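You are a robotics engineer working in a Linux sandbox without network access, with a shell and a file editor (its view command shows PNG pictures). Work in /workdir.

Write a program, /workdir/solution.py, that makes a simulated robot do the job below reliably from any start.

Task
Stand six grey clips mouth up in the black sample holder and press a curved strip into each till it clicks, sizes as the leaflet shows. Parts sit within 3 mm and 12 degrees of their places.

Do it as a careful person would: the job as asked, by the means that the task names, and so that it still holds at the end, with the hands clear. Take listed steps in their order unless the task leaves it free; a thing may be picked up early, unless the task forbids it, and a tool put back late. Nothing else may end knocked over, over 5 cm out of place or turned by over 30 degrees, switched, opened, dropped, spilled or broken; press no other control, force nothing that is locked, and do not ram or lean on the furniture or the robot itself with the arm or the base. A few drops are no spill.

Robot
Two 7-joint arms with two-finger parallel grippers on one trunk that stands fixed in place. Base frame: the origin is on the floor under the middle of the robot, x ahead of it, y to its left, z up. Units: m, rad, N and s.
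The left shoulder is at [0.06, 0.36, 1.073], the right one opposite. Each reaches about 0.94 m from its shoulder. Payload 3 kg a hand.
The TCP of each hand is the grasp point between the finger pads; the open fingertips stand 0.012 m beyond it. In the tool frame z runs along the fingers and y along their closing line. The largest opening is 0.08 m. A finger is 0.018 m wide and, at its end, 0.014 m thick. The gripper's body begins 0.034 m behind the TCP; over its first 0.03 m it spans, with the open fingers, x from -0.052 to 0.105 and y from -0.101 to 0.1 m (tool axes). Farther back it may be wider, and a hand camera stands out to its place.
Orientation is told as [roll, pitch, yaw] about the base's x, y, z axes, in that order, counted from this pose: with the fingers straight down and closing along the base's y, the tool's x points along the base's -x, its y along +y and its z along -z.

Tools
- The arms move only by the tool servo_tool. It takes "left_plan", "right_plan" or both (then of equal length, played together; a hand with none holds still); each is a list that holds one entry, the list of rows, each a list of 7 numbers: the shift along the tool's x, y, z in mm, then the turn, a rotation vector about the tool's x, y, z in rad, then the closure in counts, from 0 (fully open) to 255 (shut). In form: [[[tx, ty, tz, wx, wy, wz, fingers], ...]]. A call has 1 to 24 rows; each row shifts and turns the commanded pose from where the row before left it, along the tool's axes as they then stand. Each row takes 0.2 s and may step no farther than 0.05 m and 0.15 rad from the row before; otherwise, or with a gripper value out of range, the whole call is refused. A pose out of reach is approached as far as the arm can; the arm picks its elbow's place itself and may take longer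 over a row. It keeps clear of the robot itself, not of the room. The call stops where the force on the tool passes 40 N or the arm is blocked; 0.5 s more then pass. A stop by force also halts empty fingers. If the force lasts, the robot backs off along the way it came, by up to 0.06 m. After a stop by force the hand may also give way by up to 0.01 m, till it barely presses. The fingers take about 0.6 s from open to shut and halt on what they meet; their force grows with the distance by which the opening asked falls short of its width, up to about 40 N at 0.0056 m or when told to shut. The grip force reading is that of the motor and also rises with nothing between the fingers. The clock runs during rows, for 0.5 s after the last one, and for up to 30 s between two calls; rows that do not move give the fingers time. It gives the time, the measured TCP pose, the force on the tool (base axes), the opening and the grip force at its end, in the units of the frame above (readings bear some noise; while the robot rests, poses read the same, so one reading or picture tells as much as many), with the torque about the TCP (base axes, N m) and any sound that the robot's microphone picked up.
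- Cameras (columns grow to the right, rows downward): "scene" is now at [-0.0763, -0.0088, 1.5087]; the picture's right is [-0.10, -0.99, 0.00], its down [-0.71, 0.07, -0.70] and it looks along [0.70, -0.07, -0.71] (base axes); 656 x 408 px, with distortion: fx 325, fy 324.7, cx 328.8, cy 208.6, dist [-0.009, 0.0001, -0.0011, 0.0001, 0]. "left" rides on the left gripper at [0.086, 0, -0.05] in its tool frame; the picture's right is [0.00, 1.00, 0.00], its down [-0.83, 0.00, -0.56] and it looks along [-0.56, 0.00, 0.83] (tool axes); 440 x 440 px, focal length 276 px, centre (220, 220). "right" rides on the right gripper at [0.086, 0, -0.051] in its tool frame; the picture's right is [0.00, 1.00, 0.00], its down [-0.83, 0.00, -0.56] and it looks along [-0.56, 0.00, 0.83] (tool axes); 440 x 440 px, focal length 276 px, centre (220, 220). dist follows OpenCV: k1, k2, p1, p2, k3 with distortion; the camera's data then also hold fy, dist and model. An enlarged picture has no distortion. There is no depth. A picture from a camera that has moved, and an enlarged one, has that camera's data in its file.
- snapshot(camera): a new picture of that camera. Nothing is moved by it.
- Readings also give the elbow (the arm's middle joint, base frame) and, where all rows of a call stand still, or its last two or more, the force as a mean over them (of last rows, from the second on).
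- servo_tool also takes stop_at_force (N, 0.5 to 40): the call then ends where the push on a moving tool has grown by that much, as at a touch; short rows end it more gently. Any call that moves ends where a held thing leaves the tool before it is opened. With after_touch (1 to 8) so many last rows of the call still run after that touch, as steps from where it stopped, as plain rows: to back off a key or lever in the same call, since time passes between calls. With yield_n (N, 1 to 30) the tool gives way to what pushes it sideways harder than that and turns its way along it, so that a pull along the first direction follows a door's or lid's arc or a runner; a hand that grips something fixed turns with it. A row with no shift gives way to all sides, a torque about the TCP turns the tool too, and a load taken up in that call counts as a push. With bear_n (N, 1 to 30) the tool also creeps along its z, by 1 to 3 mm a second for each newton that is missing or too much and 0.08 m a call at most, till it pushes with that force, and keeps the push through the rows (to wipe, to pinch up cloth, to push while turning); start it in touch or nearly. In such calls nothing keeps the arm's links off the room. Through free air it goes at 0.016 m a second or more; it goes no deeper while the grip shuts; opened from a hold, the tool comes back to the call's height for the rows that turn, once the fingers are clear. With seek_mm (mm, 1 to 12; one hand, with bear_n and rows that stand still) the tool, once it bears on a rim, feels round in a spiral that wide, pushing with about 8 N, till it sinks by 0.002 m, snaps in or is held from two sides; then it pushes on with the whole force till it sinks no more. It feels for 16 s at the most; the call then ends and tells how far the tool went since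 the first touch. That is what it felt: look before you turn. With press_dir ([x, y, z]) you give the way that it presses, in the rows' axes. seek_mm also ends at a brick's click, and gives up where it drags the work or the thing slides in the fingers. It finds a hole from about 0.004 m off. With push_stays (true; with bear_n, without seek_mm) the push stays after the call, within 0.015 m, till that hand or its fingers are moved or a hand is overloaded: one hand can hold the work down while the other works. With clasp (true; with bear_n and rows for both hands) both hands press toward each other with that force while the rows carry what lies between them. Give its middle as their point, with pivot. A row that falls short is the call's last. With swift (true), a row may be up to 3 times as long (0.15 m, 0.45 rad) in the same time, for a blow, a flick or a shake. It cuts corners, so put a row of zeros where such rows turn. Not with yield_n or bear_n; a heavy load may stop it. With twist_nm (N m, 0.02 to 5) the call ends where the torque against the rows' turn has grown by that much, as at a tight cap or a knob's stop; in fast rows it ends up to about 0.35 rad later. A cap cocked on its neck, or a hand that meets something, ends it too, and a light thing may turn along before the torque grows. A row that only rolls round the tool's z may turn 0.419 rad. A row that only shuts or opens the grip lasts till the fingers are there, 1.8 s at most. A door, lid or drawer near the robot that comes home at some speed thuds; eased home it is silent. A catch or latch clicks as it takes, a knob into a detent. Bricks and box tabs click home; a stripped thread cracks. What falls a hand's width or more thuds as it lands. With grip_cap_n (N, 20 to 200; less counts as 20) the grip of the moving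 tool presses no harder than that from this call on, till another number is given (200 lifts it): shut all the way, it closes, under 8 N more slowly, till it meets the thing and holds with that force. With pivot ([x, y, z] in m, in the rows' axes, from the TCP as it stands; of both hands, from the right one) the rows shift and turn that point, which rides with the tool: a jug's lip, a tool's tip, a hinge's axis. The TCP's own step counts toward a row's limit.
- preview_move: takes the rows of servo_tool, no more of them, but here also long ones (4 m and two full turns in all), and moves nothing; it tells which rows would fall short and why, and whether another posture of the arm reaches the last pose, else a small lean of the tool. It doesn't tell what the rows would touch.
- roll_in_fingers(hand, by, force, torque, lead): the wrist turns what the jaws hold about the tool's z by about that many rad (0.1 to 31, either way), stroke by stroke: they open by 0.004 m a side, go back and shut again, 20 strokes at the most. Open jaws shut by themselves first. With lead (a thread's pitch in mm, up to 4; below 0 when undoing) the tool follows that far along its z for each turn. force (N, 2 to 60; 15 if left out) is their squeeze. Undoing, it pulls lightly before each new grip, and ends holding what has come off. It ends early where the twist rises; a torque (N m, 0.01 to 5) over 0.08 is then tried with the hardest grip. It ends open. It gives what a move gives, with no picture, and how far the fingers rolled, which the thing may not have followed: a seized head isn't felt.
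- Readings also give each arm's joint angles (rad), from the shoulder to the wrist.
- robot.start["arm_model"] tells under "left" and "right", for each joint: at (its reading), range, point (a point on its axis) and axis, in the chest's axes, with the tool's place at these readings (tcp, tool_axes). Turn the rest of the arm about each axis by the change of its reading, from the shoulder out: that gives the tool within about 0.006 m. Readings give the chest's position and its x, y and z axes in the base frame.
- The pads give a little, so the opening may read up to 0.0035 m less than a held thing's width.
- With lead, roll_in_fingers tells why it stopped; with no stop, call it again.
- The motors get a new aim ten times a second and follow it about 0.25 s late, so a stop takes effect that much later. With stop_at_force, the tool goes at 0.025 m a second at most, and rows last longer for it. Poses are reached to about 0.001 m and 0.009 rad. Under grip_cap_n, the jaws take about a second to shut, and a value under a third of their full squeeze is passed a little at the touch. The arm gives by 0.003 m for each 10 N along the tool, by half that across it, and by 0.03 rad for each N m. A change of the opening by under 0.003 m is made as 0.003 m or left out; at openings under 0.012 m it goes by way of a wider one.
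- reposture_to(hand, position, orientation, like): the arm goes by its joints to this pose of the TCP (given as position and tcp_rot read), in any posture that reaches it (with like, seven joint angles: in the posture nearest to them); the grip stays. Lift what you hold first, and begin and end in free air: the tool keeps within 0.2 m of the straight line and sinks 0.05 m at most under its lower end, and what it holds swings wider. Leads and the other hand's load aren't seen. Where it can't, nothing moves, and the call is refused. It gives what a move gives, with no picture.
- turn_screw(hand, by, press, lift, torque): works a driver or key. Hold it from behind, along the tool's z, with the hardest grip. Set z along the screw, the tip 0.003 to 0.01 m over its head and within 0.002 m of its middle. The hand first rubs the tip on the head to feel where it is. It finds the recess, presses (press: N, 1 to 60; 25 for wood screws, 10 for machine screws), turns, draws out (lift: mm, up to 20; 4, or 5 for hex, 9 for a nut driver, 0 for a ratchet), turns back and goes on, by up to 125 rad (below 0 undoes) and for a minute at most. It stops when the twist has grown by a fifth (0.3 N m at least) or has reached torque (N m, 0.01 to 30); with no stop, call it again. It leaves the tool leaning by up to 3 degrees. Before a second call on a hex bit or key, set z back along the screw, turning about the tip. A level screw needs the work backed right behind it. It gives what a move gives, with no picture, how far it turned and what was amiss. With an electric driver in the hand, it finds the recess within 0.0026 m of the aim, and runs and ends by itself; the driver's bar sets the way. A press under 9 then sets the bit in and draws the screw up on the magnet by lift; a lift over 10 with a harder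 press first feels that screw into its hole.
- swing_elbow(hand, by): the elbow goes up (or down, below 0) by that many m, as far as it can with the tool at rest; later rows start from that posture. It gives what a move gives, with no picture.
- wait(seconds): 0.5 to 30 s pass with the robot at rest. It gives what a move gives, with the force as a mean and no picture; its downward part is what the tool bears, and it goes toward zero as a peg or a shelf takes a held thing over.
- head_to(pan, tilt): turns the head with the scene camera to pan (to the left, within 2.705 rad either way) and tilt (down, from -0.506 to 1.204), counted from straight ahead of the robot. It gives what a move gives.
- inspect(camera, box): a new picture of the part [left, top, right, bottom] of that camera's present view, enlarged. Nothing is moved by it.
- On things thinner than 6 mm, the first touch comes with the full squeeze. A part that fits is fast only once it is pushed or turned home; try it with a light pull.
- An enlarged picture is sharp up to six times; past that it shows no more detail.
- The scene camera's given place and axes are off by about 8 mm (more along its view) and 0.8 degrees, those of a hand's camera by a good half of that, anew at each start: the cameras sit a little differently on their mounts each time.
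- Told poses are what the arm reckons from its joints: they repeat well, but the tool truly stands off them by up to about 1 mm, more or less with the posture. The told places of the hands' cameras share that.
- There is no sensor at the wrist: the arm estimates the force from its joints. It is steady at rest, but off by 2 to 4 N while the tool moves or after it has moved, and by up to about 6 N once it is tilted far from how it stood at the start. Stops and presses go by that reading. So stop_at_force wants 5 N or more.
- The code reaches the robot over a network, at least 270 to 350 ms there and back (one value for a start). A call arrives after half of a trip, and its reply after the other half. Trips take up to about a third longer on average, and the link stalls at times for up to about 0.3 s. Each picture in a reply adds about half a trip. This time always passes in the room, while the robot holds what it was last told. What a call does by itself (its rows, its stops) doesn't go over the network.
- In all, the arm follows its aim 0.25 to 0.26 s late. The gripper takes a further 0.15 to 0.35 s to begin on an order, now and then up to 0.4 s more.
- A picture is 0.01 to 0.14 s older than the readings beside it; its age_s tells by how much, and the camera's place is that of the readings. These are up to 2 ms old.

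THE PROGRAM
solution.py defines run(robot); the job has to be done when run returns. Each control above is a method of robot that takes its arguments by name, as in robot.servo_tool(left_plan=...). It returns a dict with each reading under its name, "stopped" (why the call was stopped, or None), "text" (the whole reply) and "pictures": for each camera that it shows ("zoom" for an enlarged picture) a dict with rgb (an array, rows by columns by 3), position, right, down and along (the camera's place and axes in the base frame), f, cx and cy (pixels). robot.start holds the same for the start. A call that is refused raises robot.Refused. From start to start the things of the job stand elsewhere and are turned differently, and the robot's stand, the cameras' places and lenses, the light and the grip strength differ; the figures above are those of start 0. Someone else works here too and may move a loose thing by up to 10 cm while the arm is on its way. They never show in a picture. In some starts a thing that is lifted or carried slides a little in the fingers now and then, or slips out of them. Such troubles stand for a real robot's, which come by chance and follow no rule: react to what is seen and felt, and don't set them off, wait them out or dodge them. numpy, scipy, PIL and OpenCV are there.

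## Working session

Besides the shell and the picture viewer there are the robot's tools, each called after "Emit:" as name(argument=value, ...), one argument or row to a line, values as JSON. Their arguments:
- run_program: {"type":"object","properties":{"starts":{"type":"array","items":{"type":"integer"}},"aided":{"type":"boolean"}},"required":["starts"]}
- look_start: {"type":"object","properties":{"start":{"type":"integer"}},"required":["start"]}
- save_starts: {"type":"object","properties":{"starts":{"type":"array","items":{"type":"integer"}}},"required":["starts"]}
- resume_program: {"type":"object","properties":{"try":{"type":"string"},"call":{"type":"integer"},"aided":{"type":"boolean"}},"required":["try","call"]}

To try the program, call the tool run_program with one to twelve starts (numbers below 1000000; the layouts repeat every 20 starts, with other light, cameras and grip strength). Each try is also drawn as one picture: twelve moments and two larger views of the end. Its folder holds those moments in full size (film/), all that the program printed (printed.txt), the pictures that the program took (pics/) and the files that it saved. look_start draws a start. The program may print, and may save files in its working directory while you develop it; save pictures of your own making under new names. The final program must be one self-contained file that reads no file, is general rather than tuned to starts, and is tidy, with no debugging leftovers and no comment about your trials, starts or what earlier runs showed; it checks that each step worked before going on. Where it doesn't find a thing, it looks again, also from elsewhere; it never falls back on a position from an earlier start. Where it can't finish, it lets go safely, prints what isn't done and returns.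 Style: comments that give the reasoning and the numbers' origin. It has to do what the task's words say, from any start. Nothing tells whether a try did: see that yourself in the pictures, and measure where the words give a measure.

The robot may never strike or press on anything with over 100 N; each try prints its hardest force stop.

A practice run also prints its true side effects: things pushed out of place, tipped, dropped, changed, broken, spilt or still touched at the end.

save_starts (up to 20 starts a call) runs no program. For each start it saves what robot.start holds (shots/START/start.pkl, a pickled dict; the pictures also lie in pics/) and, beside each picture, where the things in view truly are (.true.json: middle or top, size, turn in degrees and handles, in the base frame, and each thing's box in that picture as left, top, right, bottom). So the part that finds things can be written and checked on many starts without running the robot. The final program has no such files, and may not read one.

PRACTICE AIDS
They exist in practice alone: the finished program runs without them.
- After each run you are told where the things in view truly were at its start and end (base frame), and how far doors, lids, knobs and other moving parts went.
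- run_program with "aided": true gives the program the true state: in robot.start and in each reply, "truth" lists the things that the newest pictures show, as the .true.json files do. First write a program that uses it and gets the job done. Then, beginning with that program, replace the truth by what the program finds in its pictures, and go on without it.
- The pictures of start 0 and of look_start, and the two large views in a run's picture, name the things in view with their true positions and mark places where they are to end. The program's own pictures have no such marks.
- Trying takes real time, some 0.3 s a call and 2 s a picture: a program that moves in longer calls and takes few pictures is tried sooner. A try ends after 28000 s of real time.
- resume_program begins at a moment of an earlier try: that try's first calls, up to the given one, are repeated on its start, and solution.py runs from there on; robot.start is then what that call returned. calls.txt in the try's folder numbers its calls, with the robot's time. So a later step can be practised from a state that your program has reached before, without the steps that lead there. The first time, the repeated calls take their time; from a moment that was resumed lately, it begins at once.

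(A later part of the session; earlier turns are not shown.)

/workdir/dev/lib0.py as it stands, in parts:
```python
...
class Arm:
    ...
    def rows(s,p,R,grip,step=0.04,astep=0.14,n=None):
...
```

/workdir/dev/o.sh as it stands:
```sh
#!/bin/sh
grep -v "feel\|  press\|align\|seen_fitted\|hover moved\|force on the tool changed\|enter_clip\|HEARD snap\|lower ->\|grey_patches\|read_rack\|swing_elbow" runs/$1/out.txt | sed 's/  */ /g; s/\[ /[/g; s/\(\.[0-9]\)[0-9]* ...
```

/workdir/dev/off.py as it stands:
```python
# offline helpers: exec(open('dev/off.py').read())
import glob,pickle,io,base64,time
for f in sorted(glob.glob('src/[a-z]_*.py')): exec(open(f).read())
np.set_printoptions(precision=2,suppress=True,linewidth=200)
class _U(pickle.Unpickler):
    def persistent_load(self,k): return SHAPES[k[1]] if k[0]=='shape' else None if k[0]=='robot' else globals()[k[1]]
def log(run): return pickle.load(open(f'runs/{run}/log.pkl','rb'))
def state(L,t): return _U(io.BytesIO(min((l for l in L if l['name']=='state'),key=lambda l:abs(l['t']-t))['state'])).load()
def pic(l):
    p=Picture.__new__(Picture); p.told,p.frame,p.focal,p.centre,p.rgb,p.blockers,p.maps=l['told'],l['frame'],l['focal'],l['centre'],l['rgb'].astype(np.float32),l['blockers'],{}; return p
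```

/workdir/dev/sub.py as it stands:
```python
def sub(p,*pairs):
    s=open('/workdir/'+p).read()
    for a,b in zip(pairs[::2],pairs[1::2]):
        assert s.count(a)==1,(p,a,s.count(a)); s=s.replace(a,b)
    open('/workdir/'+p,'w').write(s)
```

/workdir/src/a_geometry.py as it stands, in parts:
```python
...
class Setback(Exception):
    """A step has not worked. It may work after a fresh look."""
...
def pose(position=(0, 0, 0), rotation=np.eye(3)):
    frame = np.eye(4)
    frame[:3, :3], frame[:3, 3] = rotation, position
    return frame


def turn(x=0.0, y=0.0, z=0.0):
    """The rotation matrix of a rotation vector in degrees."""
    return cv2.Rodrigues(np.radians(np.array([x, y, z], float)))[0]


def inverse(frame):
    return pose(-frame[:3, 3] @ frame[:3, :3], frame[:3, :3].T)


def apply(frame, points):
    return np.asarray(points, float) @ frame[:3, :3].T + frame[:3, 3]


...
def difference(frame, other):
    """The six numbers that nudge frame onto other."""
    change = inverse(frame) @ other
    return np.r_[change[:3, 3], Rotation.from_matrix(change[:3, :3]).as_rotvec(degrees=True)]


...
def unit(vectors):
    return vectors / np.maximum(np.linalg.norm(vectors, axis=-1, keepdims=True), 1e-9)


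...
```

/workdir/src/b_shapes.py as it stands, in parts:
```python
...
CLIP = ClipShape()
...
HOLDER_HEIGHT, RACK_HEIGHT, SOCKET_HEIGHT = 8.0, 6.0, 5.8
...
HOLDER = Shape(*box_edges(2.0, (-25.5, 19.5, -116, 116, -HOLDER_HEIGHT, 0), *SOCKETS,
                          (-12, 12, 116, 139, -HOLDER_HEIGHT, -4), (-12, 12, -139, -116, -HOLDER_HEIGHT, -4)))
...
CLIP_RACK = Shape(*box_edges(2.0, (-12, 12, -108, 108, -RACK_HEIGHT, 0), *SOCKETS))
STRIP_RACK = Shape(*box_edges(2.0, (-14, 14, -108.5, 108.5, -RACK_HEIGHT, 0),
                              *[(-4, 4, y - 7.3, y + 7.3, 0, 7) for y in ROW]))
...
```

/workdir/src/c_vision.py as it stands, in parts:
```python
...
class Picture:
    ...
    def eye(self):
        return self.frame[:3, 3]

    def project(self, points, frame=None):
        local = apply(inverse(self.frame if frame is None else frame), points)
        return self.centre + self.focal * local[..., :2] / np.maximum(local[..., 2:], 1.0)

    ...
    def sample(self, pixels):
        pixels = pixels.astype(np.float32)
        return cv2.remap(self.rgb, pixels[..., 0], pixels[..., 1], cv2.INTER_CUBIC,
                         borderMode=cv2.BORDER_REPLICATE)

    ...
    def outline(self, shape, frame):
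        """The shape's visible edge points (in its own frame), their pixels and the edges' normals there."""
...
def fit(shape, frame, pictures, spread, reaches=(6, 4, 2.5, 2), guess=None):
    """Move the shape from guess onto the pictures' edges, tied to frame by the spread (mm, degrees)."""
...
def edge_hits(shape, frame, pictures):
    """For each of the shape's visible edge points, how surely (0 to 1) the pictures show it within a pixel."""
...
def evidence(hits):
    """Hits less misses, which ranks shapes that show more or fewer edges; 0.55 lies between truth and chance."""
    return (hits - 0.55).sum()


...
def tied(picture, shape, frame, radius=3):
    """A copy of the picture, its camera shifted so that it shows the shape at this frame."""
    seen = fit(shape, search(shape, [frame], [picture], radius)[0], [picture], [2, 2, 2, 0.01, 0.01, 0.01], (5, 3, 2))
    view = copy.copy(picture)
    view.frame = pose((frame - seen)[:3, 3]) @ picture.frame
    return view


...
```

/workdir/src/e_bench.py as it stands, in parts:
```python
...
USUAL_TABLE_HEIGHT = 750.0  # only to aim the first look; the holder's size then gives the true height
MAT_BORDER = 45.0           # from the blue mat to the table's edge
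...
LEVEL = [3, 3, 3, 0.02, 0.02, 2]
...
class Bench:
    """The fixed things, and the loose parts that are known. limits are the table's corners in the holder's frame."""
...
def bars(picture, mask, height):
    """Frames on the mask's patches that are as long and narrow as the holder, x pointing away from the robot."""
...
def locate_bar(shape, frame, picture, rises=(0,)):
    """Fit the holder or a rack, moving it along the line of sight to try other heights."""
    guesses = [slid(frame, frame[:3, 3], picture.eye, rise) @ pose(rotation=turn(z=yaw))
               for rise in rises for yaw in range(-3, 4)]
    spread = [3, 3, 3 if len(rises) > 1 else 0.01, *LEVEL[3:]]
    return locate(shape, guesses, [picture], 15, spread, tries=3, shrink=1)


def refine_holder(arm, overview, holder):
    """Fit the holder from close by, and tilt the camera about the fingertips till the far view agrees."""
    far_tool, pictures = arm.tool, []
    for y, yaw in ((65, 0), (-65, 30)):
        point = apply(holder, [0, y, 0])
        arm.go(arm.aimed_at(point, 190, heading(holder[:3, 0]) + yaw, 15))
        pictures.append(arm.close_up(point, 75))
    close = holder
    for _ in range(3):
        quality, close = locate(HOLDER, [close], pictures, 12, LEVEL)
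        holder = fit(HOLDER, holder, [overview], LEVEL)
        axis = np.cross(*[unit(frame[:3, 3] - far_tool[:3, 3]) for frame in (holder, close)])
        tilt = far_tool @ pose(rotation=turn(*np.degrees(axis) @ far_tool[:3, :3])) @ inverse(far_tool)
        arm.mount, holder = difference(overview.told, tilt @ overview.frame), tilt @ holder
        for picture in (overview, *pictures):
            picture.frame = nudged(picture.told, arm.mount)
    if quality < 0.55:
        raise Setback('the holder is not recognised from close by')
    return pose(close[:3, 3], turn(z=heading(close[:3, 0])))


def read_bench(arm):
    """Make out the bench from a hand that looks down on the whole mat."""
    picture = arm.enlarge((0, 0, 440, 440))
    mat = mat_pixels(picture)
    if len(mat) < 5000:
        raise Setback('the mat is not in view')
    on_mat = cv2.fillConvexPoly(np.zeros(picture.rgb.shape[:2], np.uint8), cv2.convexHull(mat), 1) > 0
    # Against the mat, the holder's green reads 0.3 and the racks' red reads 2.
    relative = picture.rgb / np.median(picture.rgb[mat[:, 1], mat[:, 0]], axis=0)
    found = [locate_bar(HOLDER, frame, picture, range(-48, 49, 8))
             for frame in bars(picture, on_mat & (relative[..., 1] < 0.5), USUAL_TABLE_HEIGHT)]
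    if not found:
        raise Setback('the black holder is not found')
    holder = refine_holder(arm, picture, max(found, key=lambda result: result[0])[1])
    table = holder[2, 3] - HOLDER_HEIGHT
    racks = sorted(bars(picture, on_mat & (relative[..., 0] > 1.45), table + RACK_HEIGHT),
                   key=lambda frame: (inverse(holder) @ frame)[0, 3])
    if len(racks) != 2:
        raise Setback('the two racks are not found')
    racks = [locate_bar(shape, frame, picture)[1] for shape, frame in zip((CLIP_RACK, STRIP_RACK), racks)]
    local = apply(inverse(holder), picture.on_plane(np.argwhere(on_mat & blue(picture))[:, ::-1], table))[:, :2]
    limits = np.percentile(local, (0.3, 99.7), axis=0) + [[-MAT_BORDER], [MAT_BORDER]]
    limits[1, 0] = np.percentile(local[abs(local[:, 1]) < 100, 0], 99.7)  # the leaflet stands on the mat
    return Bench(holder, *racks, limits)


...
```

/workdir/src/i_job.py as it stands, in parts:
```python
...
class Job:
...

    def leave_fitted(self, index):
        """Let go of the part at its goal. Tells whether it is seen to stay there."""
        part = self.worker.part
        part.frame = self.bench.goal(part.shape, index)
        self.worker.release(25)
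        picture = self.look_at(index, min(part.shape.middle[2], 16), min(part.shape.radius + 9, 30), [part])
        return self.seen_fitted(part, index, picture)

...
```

```bash
cd /workdir/dev; cat > /tmp/e.py <<'EOF'
from sub import sub
sub('src/e_bench.py',
'''def refine_holder(''','''def find_rack(shape, picture, holder, nearest, farthest):
    """A rack lies along the holder, between these values of its x. On the blue mat its white is the reddest band."""
    band = np.mgrid[-10:11:2, -100:101:4, 0:1].transpose(1, 2, 3, 0)[:, :, 0]
    frames = [holder @ pose([x, 0, RACK_HEIGHT - HOLDER_HEIGHT]) for x in np.linspace(nearest, farthest, 40)]
    reddest = max(frames, key=lambda frame: picture.sample(picture.project(apply(frame, band)))[..., 0].mean())
    quality, frame = locate_bar(shape, reddest, picture)
    if quality < 0.5:
        raise Setback('a white rack is not found')
    return frame


def refine_holder(''',
"""    # Against the mat, the holder's green reads 0.3 and the racks' red reads 2.
    relative = picture.rgb / np.median(picture.rgb[mat[:, 1], mat[:, 0]], axis=0)
    found = [locate_bar(HOLDER, frame, picture, range(-48, 49, 8))
             for frame in bars(picture, on_mat & (relative[..., 1] < 0.5), USUAL_TABLE_HEIGHT)]
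""","""    green = picture.rgb[..., 1]
    black = green < 0.5 * np.median(green[mat[:, 1], mat[:, 0]])  # the holder reads a third of the mat
    found = [locate_bar(HOLDER, frame, picture, range(-48, 49, 8))
             for frame in bars(picture, on_mat & black, USUAL_TABLE_HEIGHT)]
""",
"""    racks = sorted(bars(picture, on_mat & (relative[..., 0] > 1.45), table + RACK_HEIGHT),
                   key=lambda frame: (inverse(holder) @ frame)[0, 3])
    if len(racks) != 2:
        raise Setback('the two racks are not found')
    racks = [locate_bar(shape, frame, picture)[1] for shape, frame in zip((CLIP_RACK, STRIP_RACK), racks)]
""","",
"""    return Bench(holder, *racks, limits)
""","""    clip_rack = find_rack(CLIP_RACK, picture, holder, -45, limits[0, 0] + MAT_BORDER + 12)
    strip_rack = find_rack(STRIP_RACK, picture, holder, 45, limits[1, 0] - 20)
    return Bench(holder, clip_rack, strip_rack, limits)
""")
EOF
PYTHONPATH=. python3 /tmp/e.py; cd ..; cat > /tmp/t.py <<'EOF'
exec(open('dev/off.py').read())
for f in sorted(glob.glob('/tmp/bench_*.pkl')):
    l=pickle.load(open(f,'rb')); p=pic(l); H=l['fits']; p.frame=H[-1][2]
    h=fit(HOLDER,locate_bar(HOLDER,H[0][1],p,range(-16,17,8))[1],[p],LEVEL)
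    print(f[11:-4],*[difference(h,find_rack(s,p,h,a,b))[[0,1,5]] for s,a,b in((CLIP_RACK,-45,-100),(STRIP_RACK,45,119))],end=' | ')
EOF
python3 /tmp/t.py; echo; dev/o.sh 034_start11 200 | grep -v "feel_foot\|pick ->"
```

```text
0 [-85.34  -0.19  -0.04] [95.52 -0.38  0.18] | 1 [-85.75  -0.17   0.01] [94.81 -0.55 -0.08] | 10 [-85.15  -0.41   0.1 ] [94.57 -0.    0.04] | 11 [-86.25  -0.92   0.18] [94.24 -0.6   0.07] | 14 [-85.04  -0.19   0.02] [94.91 -0.06 -0.17] | 15 [-85.04  -0.22  -0.04] [94.75  0.2   0.19] | 18 [-85.45  -0.18  -0.16] [95.09  0.15 -0.09] | 19 [-85.28  -0.37  -0.06] [95.18  0.25 -0.08] | 2 [-85.24  -0.2   -0.15] [95.15 -0.22 -0.08] | 3 [-85.47  -0.01   0.15] [94.79 -0.13 -0.12] | 4 [-85.33  -0.54   0.18] [95.18  0.31  0.13] | 5 [-85.68   0.    -0.04] [94.81  0.27 -0.2 ] | 6 [-85.06  -0.31  -0.02] [94.78 -0.41 -0.  ] | 7 [-85.47  -0.13  -0.01] [94.73 -0.3  -0.08] | 8 [-85.48  -0.66  -0.16] [95.26 -0.03  0.17] | 9 [-85.35  -0.43  -0.02] [95.24  0.09 -0.03] | 
 12.3 find_bench -> [609.5 -100.1 747.5] yaw -0.1 lim [-157.3 -369.6 135.8 190.1] mount [-2.9 -1.5 -0.7 0.1 0.0 -0.1] (1.1s)
 12.3 == STEP clip 0
 20.9 read_row -> [('l', 0.8), ('s', 0.9), ('m', 0.9), ('l', 0.9), ('s', 0.9), ('m', 0.9)] (3.0s)
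 40.6 examine -> [659.6 42.3 744.5] => clip at [659.7 38.6 746.4] up=[-0. 0. 1.] yaw=-18 q=0.8/297 rival 206 n=2 (5.1s)
 53.2 examine -> [562.8 48.5 744.5] => clip at [564. 45.4 746.4] up=[0. 0. 1.] yaw=-14 q=0.8/277 rival 218 n=2 (5.8s)
 66.2 examine -> [489.7 29.9 744.5] => clip at [490.2 26.8 746.4] up=[0. 0. 1.] yaw=-65 q=0.9/369 rival 323 n=2 (4.9s)
 78.6 examine -> [484.4 -15.2 744.5] => clip at [486.1 -19.8 746.4] up=[-0. 0. 1.] yaw=-61 q=0.8/313 rival 249 n=2 (4.8s)
 90.7 examine -> [638.9 -283.8 744.5] => clip at [638.6 -284.6 746.4] up=[-0. -0. 1.] yaw=160 q=0.8/259 rival 122 n=2 (5.0s)
 103.1 examine -> [493.3 -160.1 744.5] => clip at [494.2 -162.2 746.4] up=[0. -0. 1.] yaw=174 q=0.8/286 rival 174 n=2 (5.1s)
 103.1 next_move -> clip at [659.7 38.6 746.4] up=[-0. 0. 1.] yaw=-18 slack 0.0: w=14.4 pick [659.7 38.6 759.7 72.4 -0. 0. ] to GOAL (0.1s)
 126.2 INJECT drop at [-13.7 90.0 27.1 ]
 128.9 shut reads 0.0
 128.9 SETBACK injected q 0.8
 132.2 == STEP clip 0
 146.4 examine -> [598.8 -3.9 744.5] => clip at [596.0 -11.7 754.4] up=[-0. 0. 1.] yaw=-90 q=0.8/223 rival 167 n=2 (4.3s)
 146.4 next_move -> clip at [596.0 -11.7 754.4] up=[-0. 0. 1.] yaw=-90 slack 1.5: w=14.4 pick [596.0 -11.7 767.7 0.1 -0. 0. ] to GOAL (0.0s)
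 182.6 == STEP clip 1
 182.6 next_move -> clip at [564. 45.4 746.4] up=[0. 0. 1.] yaw=-14 slack 0.0: w=14.4 pick [564. 45.4 759.7 75.9 -0. -0. ] to GOAL (0.0s)
 207.6 INJECT drop at [-0.2 52.1 24.6]
 210.6 shut reads 0.0
 210.6 SETBACK injected q 0.8
 213.5 == STEP clip 1
 227.4 examine -> [601.4 -28.9 744.5] => clip at [599.5 -34.5 753.0] up=[0.5 0.8 0.0] yaw=-40 q=0.8/284 rival 118 n=2 lean (36.9s)
 227.4 next_move -> clip at [599.5 -34.5 753.0] up=[0.5 0.8 0.0] yaw=-40 slack 1.5: NONE (0.1s)
 227.4 next_move -> clip at [486.1 -19.8 746.4] up=[-0. 0. 1.] yaw=-61 slack 1.5: w=14.4 pick [491.4 -16.9 761.2 29.1 -0. 0. ] to GOAL (0.4s)
 289.9 == STEP clip 2
 289.9 next_move -> clip at [599.5 -34.5 753.0] up=[0.5 0.8 0.0] yaw=-40 slack 0.0: NONE (0.1s)
 289.9 next_move -> clip at [494.2 -162.2 746.4] up=[0. -0. 1.] yaw=174 slack 0.0: w=4.4 pick [494.2 -162.2 753.2 -5.5 0. 0. ] to [492.0 -229.6 753.2 -0.1 0. 0. ] (0.5s)
 304.4 INJECT drop at [-116.5 -95.7 4.2 ]
 307.4 shut reads 0.0
 307.4 SETBACK injected q 0.8
 310.3 == STEP clip 2
 324.1 examine -> [493.1 -189.4 744.5] => clip at [494.3 -190.1 741.7] up=[-0. 1. -0.] yaw=177 q=0.8/303 rival 171 n=2 (3.9s)
 324.1 next_move -> clip at [599.5 -34.5 753.0] up=[0.5 0.8 0.0] yaw=-40 slack 1.5: NONE (0.1s)
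 324.1 next_move -> clip at [490.2 26.8 746.4] up=[0. 0. 1.] yaw=-65 slack 1.5: w=14.4 pick [490.2 26.8 759.7 25.2 -0. -0. ] to GOAL (0.0s)
 358.7 STOP right [609.2 -82.3 767.7] [0. -1. 1.3] it sank and bears again, or is held from two sides; the commande
 358.7 SEEK foot [-0.4 -0.2 0.0] F [0. -1. 1.3] stance [0.3 -2.2 -5.4 -0.0 -0.7 0.0] | ['stopped', 'text', 'time', 'the right tool went since the first touch', 'chest position', 'chest axes', 'head pa
 363.1 == STEP clip 3
 363.1 next_move -> clip at [599.5 -34.5 753.0] up=[0.5 0.8 0.0] yaw=-40 slack 0.0: NONE (0.0s)
 363.1 next_move -> clip at [638.6 -284.6 746.4] up=[-0. -0. 1.] yaw=160 slack 0.0: w=14.4 pick [638.6 -284.6 759.7 -109.5 0. 0. ] to GOAL (0.0s)
 388.5 INJECT drop at [0.2 -18.4 18.3]
 391.3 shut reads 0.0
 391.3 SETBACK injected q 0.8
 394.4 == STEP clip 3
 439.8 examine -> [575.1 -116.1 744.5] => clip at [577.1 -116.8 741.7] up=[-0. -1. 0.] yaw=87 q=0.8/643 rival 612 n=5 (25.1s)
 439.8 next_move -> clip at [599.5 -34.5 753.0] up=[0.5 0.8 0.0] yaw=-40 slack 1.5: NONE (0.1s)
 439.8 next_move -> clip at [577.1 -116.8 741.7] up=[-0. -1. 0.] yaw=87 slack 1.5: w=14.4 pick [568.7 -116.4 753.3 176.8 44. 0. ] to [480.6 -104.6 754.9 -0.1 -46. -0. ] (0.1s)
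 492.5 == STEP clip 3
 492.5 next_move -> clip at [599.5 -34.5 753.0] up=[0.5 0.8 0.0] yaw=-40 slack 1.5: NONE (0.1s)
 492.5 next_move -> clip at [492.2 -104.6 746.4] up=[0. 0. 1.] yaw=-90 slack 1.5: w=14.4 pick [492.2 -104.6 759.7 -0.1 0. 0. ] to GOAL (0.0s)
 521.8 STOP right [609.5 -119. 766.8] [-0.4 -1.5 0.8] it sank and bears again, or is held from two sides; the commande
 521.8 SEEK foot [-0.3 -0.6 0.0] F [-0.4 -1.5 0.8] stance [-1.4 0.2 -4.9 -0.1 -0.2 0.1] | ['stopped', 'text', 'time', 'the right tool went since the first touch', 'chest position', 'chest axes', 'head
 526.5 == STEP clip 4
 526.5 next_move -> clip at [599.5 -34.5 753.0] up=[0.5 0.8 0.0] yaw=-40 slack 0.0: NONE (0.1s)
 526.5 next_move -> clip at [494.3 -190.1 741.7] up=[-0. 1. -0.] yaw=177 slack 0.0: w=13.9 pick [494.3 -190.1 752.9 177.0 0. 0. ] to [492.0 -229.6 752.9 89.9 -0. -0. ] (0.1s)
 555.6 == STEP clip 4
 555.6 next_move -> clip at [599.5 -34.5 753.0] up=[0.5 0.8 0.0] yaw=-40 slack 0.0: NONE (0.1s)
 555.6 next_move -> clip at [492.0 -229.6 741.7] up=[0. 1. 0.] yaw=90 slack 0.0: w=14.4 pick [499.2 -229.6 753.5 -0.1 44. 0. ] to [481.8 -223.7 753.6 -30.1 -46. -0. ] (0.1s)
 584.8 == STEP clip 4
 584.8 next_move -> clip at [599.5 -34.5 753.0] up=[0.5 0.8 0.0] yaw=-40 slack 0.0: NONE (0.1s)
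 584.8 next_move -> clip at [492.0 -229.6 746.4] up=[0. 0. 1.] yaw=60 slack 0.0: w=14.4 pick [491.1 -229.1 759.7 149.9 0. 0. ] to GOAL (0.0s)
 610.3 SETBACK injected, still held q 0.8
 626.9 == STEP clip 4
 640.3 examine -> [570.2 -152.4 744.5] => clip at [570.3 -154.8 746.4] up=[0. 0. 1.] yaw=-90 q=0.8/332 rival 281 n=2 (5.3s)
 640.3 next_move -> clip at [599.5 -34.5 753.0] up=[0.5 0.8 0.0] yaw=-40 slack 1.5: NONE (0.1s)
 640.3 next_move -> clip at [570.3 -154.8 746.4] up=[0. 0. 1.] yaw=-90 slack 1.5: w=14.4 pick [570.3 -154.8 759.7 0.1 -0. -0. ] to GOAL (0.0s)
 675.3 == STEP clip 5
 675.3 next_move -> clip at [599.5 -34.5 753.0] up=[0.5 0.8 0.0] yaw=-40 slack 0.0: NONE (0.1s)
 675.3 SETBACK no clip is found that the hand can take q 0.8
 675.3 == STEP clip 5
 675.3 next_move -> clip at [599.5 -34.5 753.0] up=[0.5 0.8 0.0] yaw=-40 slack 1.5: NONE (0.2s)
 675.3 next_move -> clip at [599.5 -34.5 753.0] up=[0.5 0.8 0.0] yaw=-40 slack 0: NONE (0.1s)
 675.3 SETBACK no clip is found that the hand can take q 0.8
 675.3 == STEP clip 5
 675.3 next_move -> clip at [599.5 -34.5 753.0] up=[0.5 0.8 0.0] yaw=-40 slack 3.0: NONE (0.1s)
 675.3 next_move -> clip at [599.5 -34.5 753.0] up=[0.5 0.8 0.0] yaw=-40 slack 0: NONE (0.1s)
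 675.3 SETBACK no clip is found that the hand can take q 0.8
 675.3 == STEP clip 5
 675.3 next_move -> clip at [599.5 -34.5 753.0] up=[0.5 0.8 0.0] yaw=-40 slack 4.5: NONE (0.1s)
 675.3 next_move -> clip at [599.5 -34.5 753.0] up=[0.5 0.8 0.0] yaw=-40 slack 0: NONE (0.0s)
 675.3 SETBACK no clip is found that the hand can take q 0.8
 675.3 == STEP clip 5
 675.3 next_move -> clip at [599.5 -34.5 753.0] up=[0.5 0.8 0.0] yaw=-40 slack 4.5: NONE (0.1s)
 675.3 next_move -> clip at [599.5 -34.5 753.0] up=[0.5 0.8 0.0] yaw=-40 slack 0: NONE (0.1s)
 675.3 SETBACK no clip is found that the hand can take q 0.8
 675.3 == STEP clip 5
 675.3 next_move -> clip at [599.5 -34.5 753.0] up=[0.5 0.8 0.0] yaw=-40 slack 4.5: NONE (0.1s)
 675.3 next_move -> clip at [599.5 -34.5 753.0] up=[0.5 0.8 0.0] yaw=-40 slack 0: NONE (0.1s)
 675.3 SETBACK no clip is found that the hand can take q 0.8
 675.3 == STEP clip 5
 675.3 next_move -> clip at [599.5 -34.5 753.0] up=[0.5 0.8 0.0] yaw=-40 slack 4.5: NONE (0.1s)
 675.3 next_move -> clip at [599.5 -34.5 753.0] up=[0.5 0.8 0.0] yaw=-40 slack 0: NONE (0.1s)
 675.3 SETBACK no clip is found that the hand can take q 0.8
 675.3 == STEP clip 5
 675.3 next_move -> clip at [599.5 -34.5 753.0] up=[0.5 0.8 0.0] yaw=-40 slack 4.5: NONE (0.1s)
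 675.3 next_move -> clip at [599.5 -34.5 753.0] up=[0.5 0.8 0.0] yaw=-40 slack 0: NONE (0.1s)
 675.3 SETBACK no clip is found that the hand can take q 0.8
 679.0 END
```

```bash
cd /workdir; grep "hover moved\|seen_fitted" runs/034_start11/out.txt | awk '$1>490 && $1<527' | cut -c1-170; python3 dev/show.py runs/034_start11 4 t218:228 t398:440 t500:527
```

```text
 512.2 hover moved by [-0.02 -0.52  0.04 -0.03 -0.31  0.06] free fit [-0.02  0.62 -0.5 ] q 0.82 F [-0.7 -1.   2.4] w 13.8
 526.5 seen_fitted -> True clip 3 q=0.77 [ 0.39 -0.23  0.   -0.22 -0.06 -0.15] (0.0s)
10
```

View /workdir/pics/m.png

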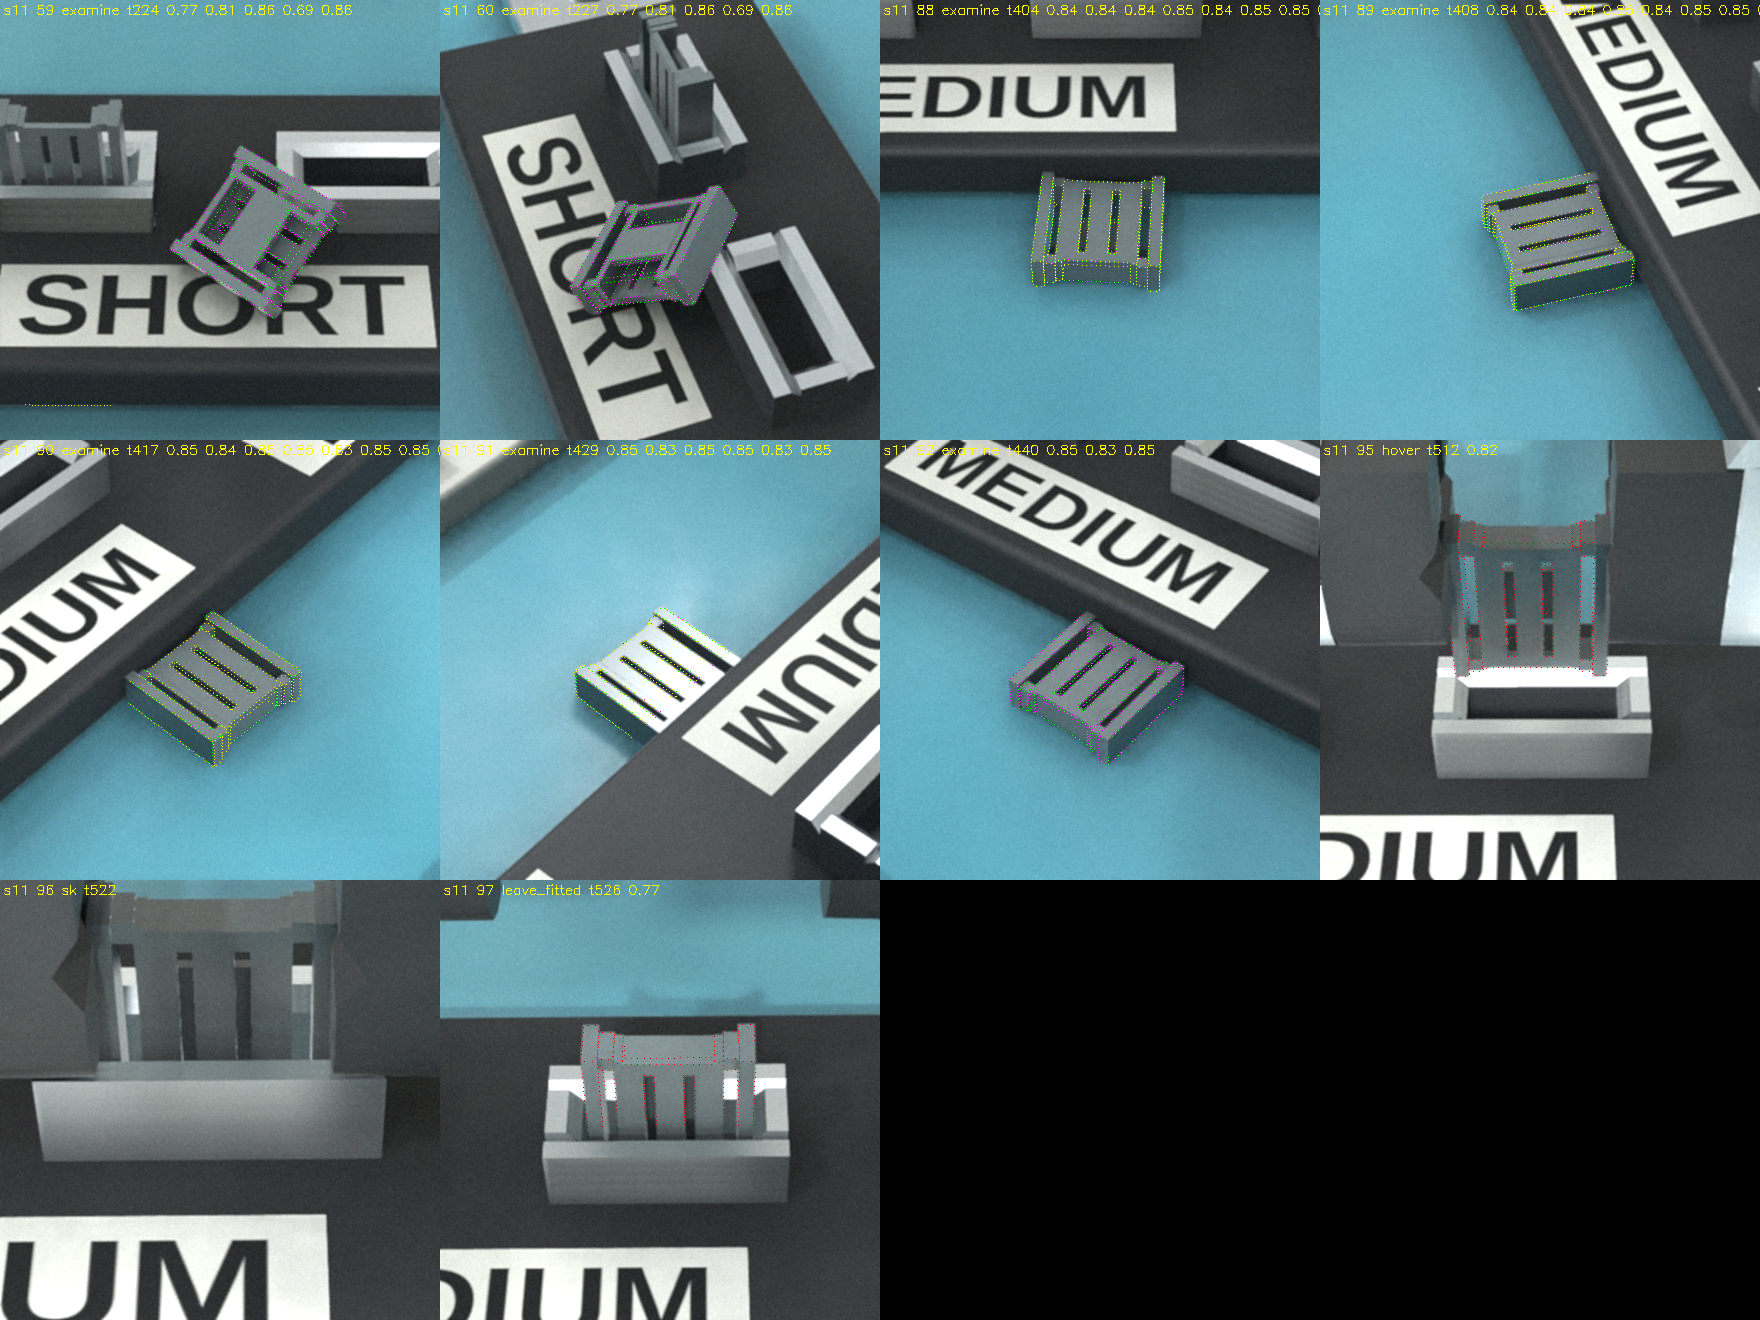

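```bash
cd /workdir; cat > /tmp/t.py <<'EOF'
exec(open('dev/off.py').read())
R=collections.defaultdict(list)
FL=[turn(y=180),turn(z=180),turn(x=180)]
for run in ['runs/034_start11']+sorted(glob.glob('runs/030*'))+sorted(glob.glob('runs/029*')):
  for l in log(run[5:]):
    if l['name'] in('hover','pick','leave_fitted') and l['fits'] and l['fits'][0][0]=='clip':
        p=pic(l); n,f,cam,bl=l['fits'][0]; p.frame,p.blockers=cam,bl
        if f[2,2]<0.9 or (f[:3,1]@unit(f[:3,3]-p.eye))<0.25: continue
        ev=[]
        for F in [np.eye(3)]+FL:
            g=f@pose(CLIP.middle,F)@pose(-CLIP.middle)
            g=fit(CLIP,g,[p],[1,1,1,1,1,1],(3,2,2)); ev.append(evidence(edge_hits(CLIP,g,[p])))
        d=ev[0]-np.array(ev[1:]); R[l['name']].append(d)
        if d.min()<8: print(run,l['name'],round(l['t']),round(ev[0]),d)
for k,v in R.items(): print(k,len(v),'\n',np.percentile(v,(0,5,50),axis=0))
EOF
python3 /tmp/t.py
```

```text
runs/034_start11 pick 156 135 [  5.31 128.25 113.  ]
runs/034_start11 hover 280 141 [  7.74 125.85 118.53]
runs/034_start11 pick 496 123 [ -2.04 116.06 107.16]
runs/034_start11 hover 512 131 [-14.2  107.94  92.18]
runs/034_start11 leave_fitted 526 73 [-2.51 71.34 65.5 ]
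runs/029_start9 hover 181 188 [  4.41 155.33 120.83]
runs/029_start9 pick 440 173 [-15.51 141.42 120.28]
pick 82 
 [[-15.51 115.34 104.68]
 [ 12.29 128.58 115.37]
 [ 25.06 162.56 146.93]]
hover 70 
 [[-14.2  107.94  92.18]
 [ 11.92 131.03 111.41]
 [ 18.34 158.2  132.49]]
leave_fitted 70 
 [[ -2.51  71.34  65.5 ]
 [ 14.4   94.62  75.2 ]
 [ 19.52 105.55  85.27]]
```

```bash
cd /workdir; cat > /tmp/t.py <<'EOF'
exec(open('dev/off.py').read())
L=[l for l in log('034_start11') if l['name']=='examine' and 398<l['t']<441]
P=[pic(l) for l in L]; f=L[0]['fits'][-1][1]; rows=[]
P=[P[i] for i in (0,2,4)]
for F in (None,np.eye(3),turn(y=180)):
    g=f@pose(CLIP.middle,np.eye(3) if F is None else F)@pose(-CLIP.middle)
    V=[tied(p,CLIP,g) for p in P]; g=fit(CLIP,g,V,[1,1,1,3,3,3],(4,2.5,2)); V=[tied(p,CLIP,g) for p in P]; row=[]
    for v in V:
        _,px,n=v.outline(CLIP,g); h=edge_hits(CLIP,g,[v]); c=np.round(v.project(apply(g,CLIP.middle))).astype(int)-95
        im=cv2.resize(np.clip(v.rgb[c[1]:c[1]+190,c[0]:c[0]+190,::-1]*1.5,0,255).astype(np.uint8),None,fx=3,fy=3,interpolation=cv2.INTER_CUBIC)
        if F is not None:
            for u,k in zip(px,h): cv2.circle(im,tuple(np.round((u-c+0.5)*3-0.5).astype(int)),1,(0,int(255*k),int(255*(1-k))),-1)
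            print(round(evidence(h)),len(h),end=' | ')
        row.append(im[::-1,::-1])
    rows.append(np.hstack(row)); print()
cv2.imwrite('pics/m.png',np.vstack(rows))
EOF
python3 /tmp/t.py
```

```text
172 538 | 166 495 | 142 498 | 
182 539 | 151 498 | 134 499 | 
```

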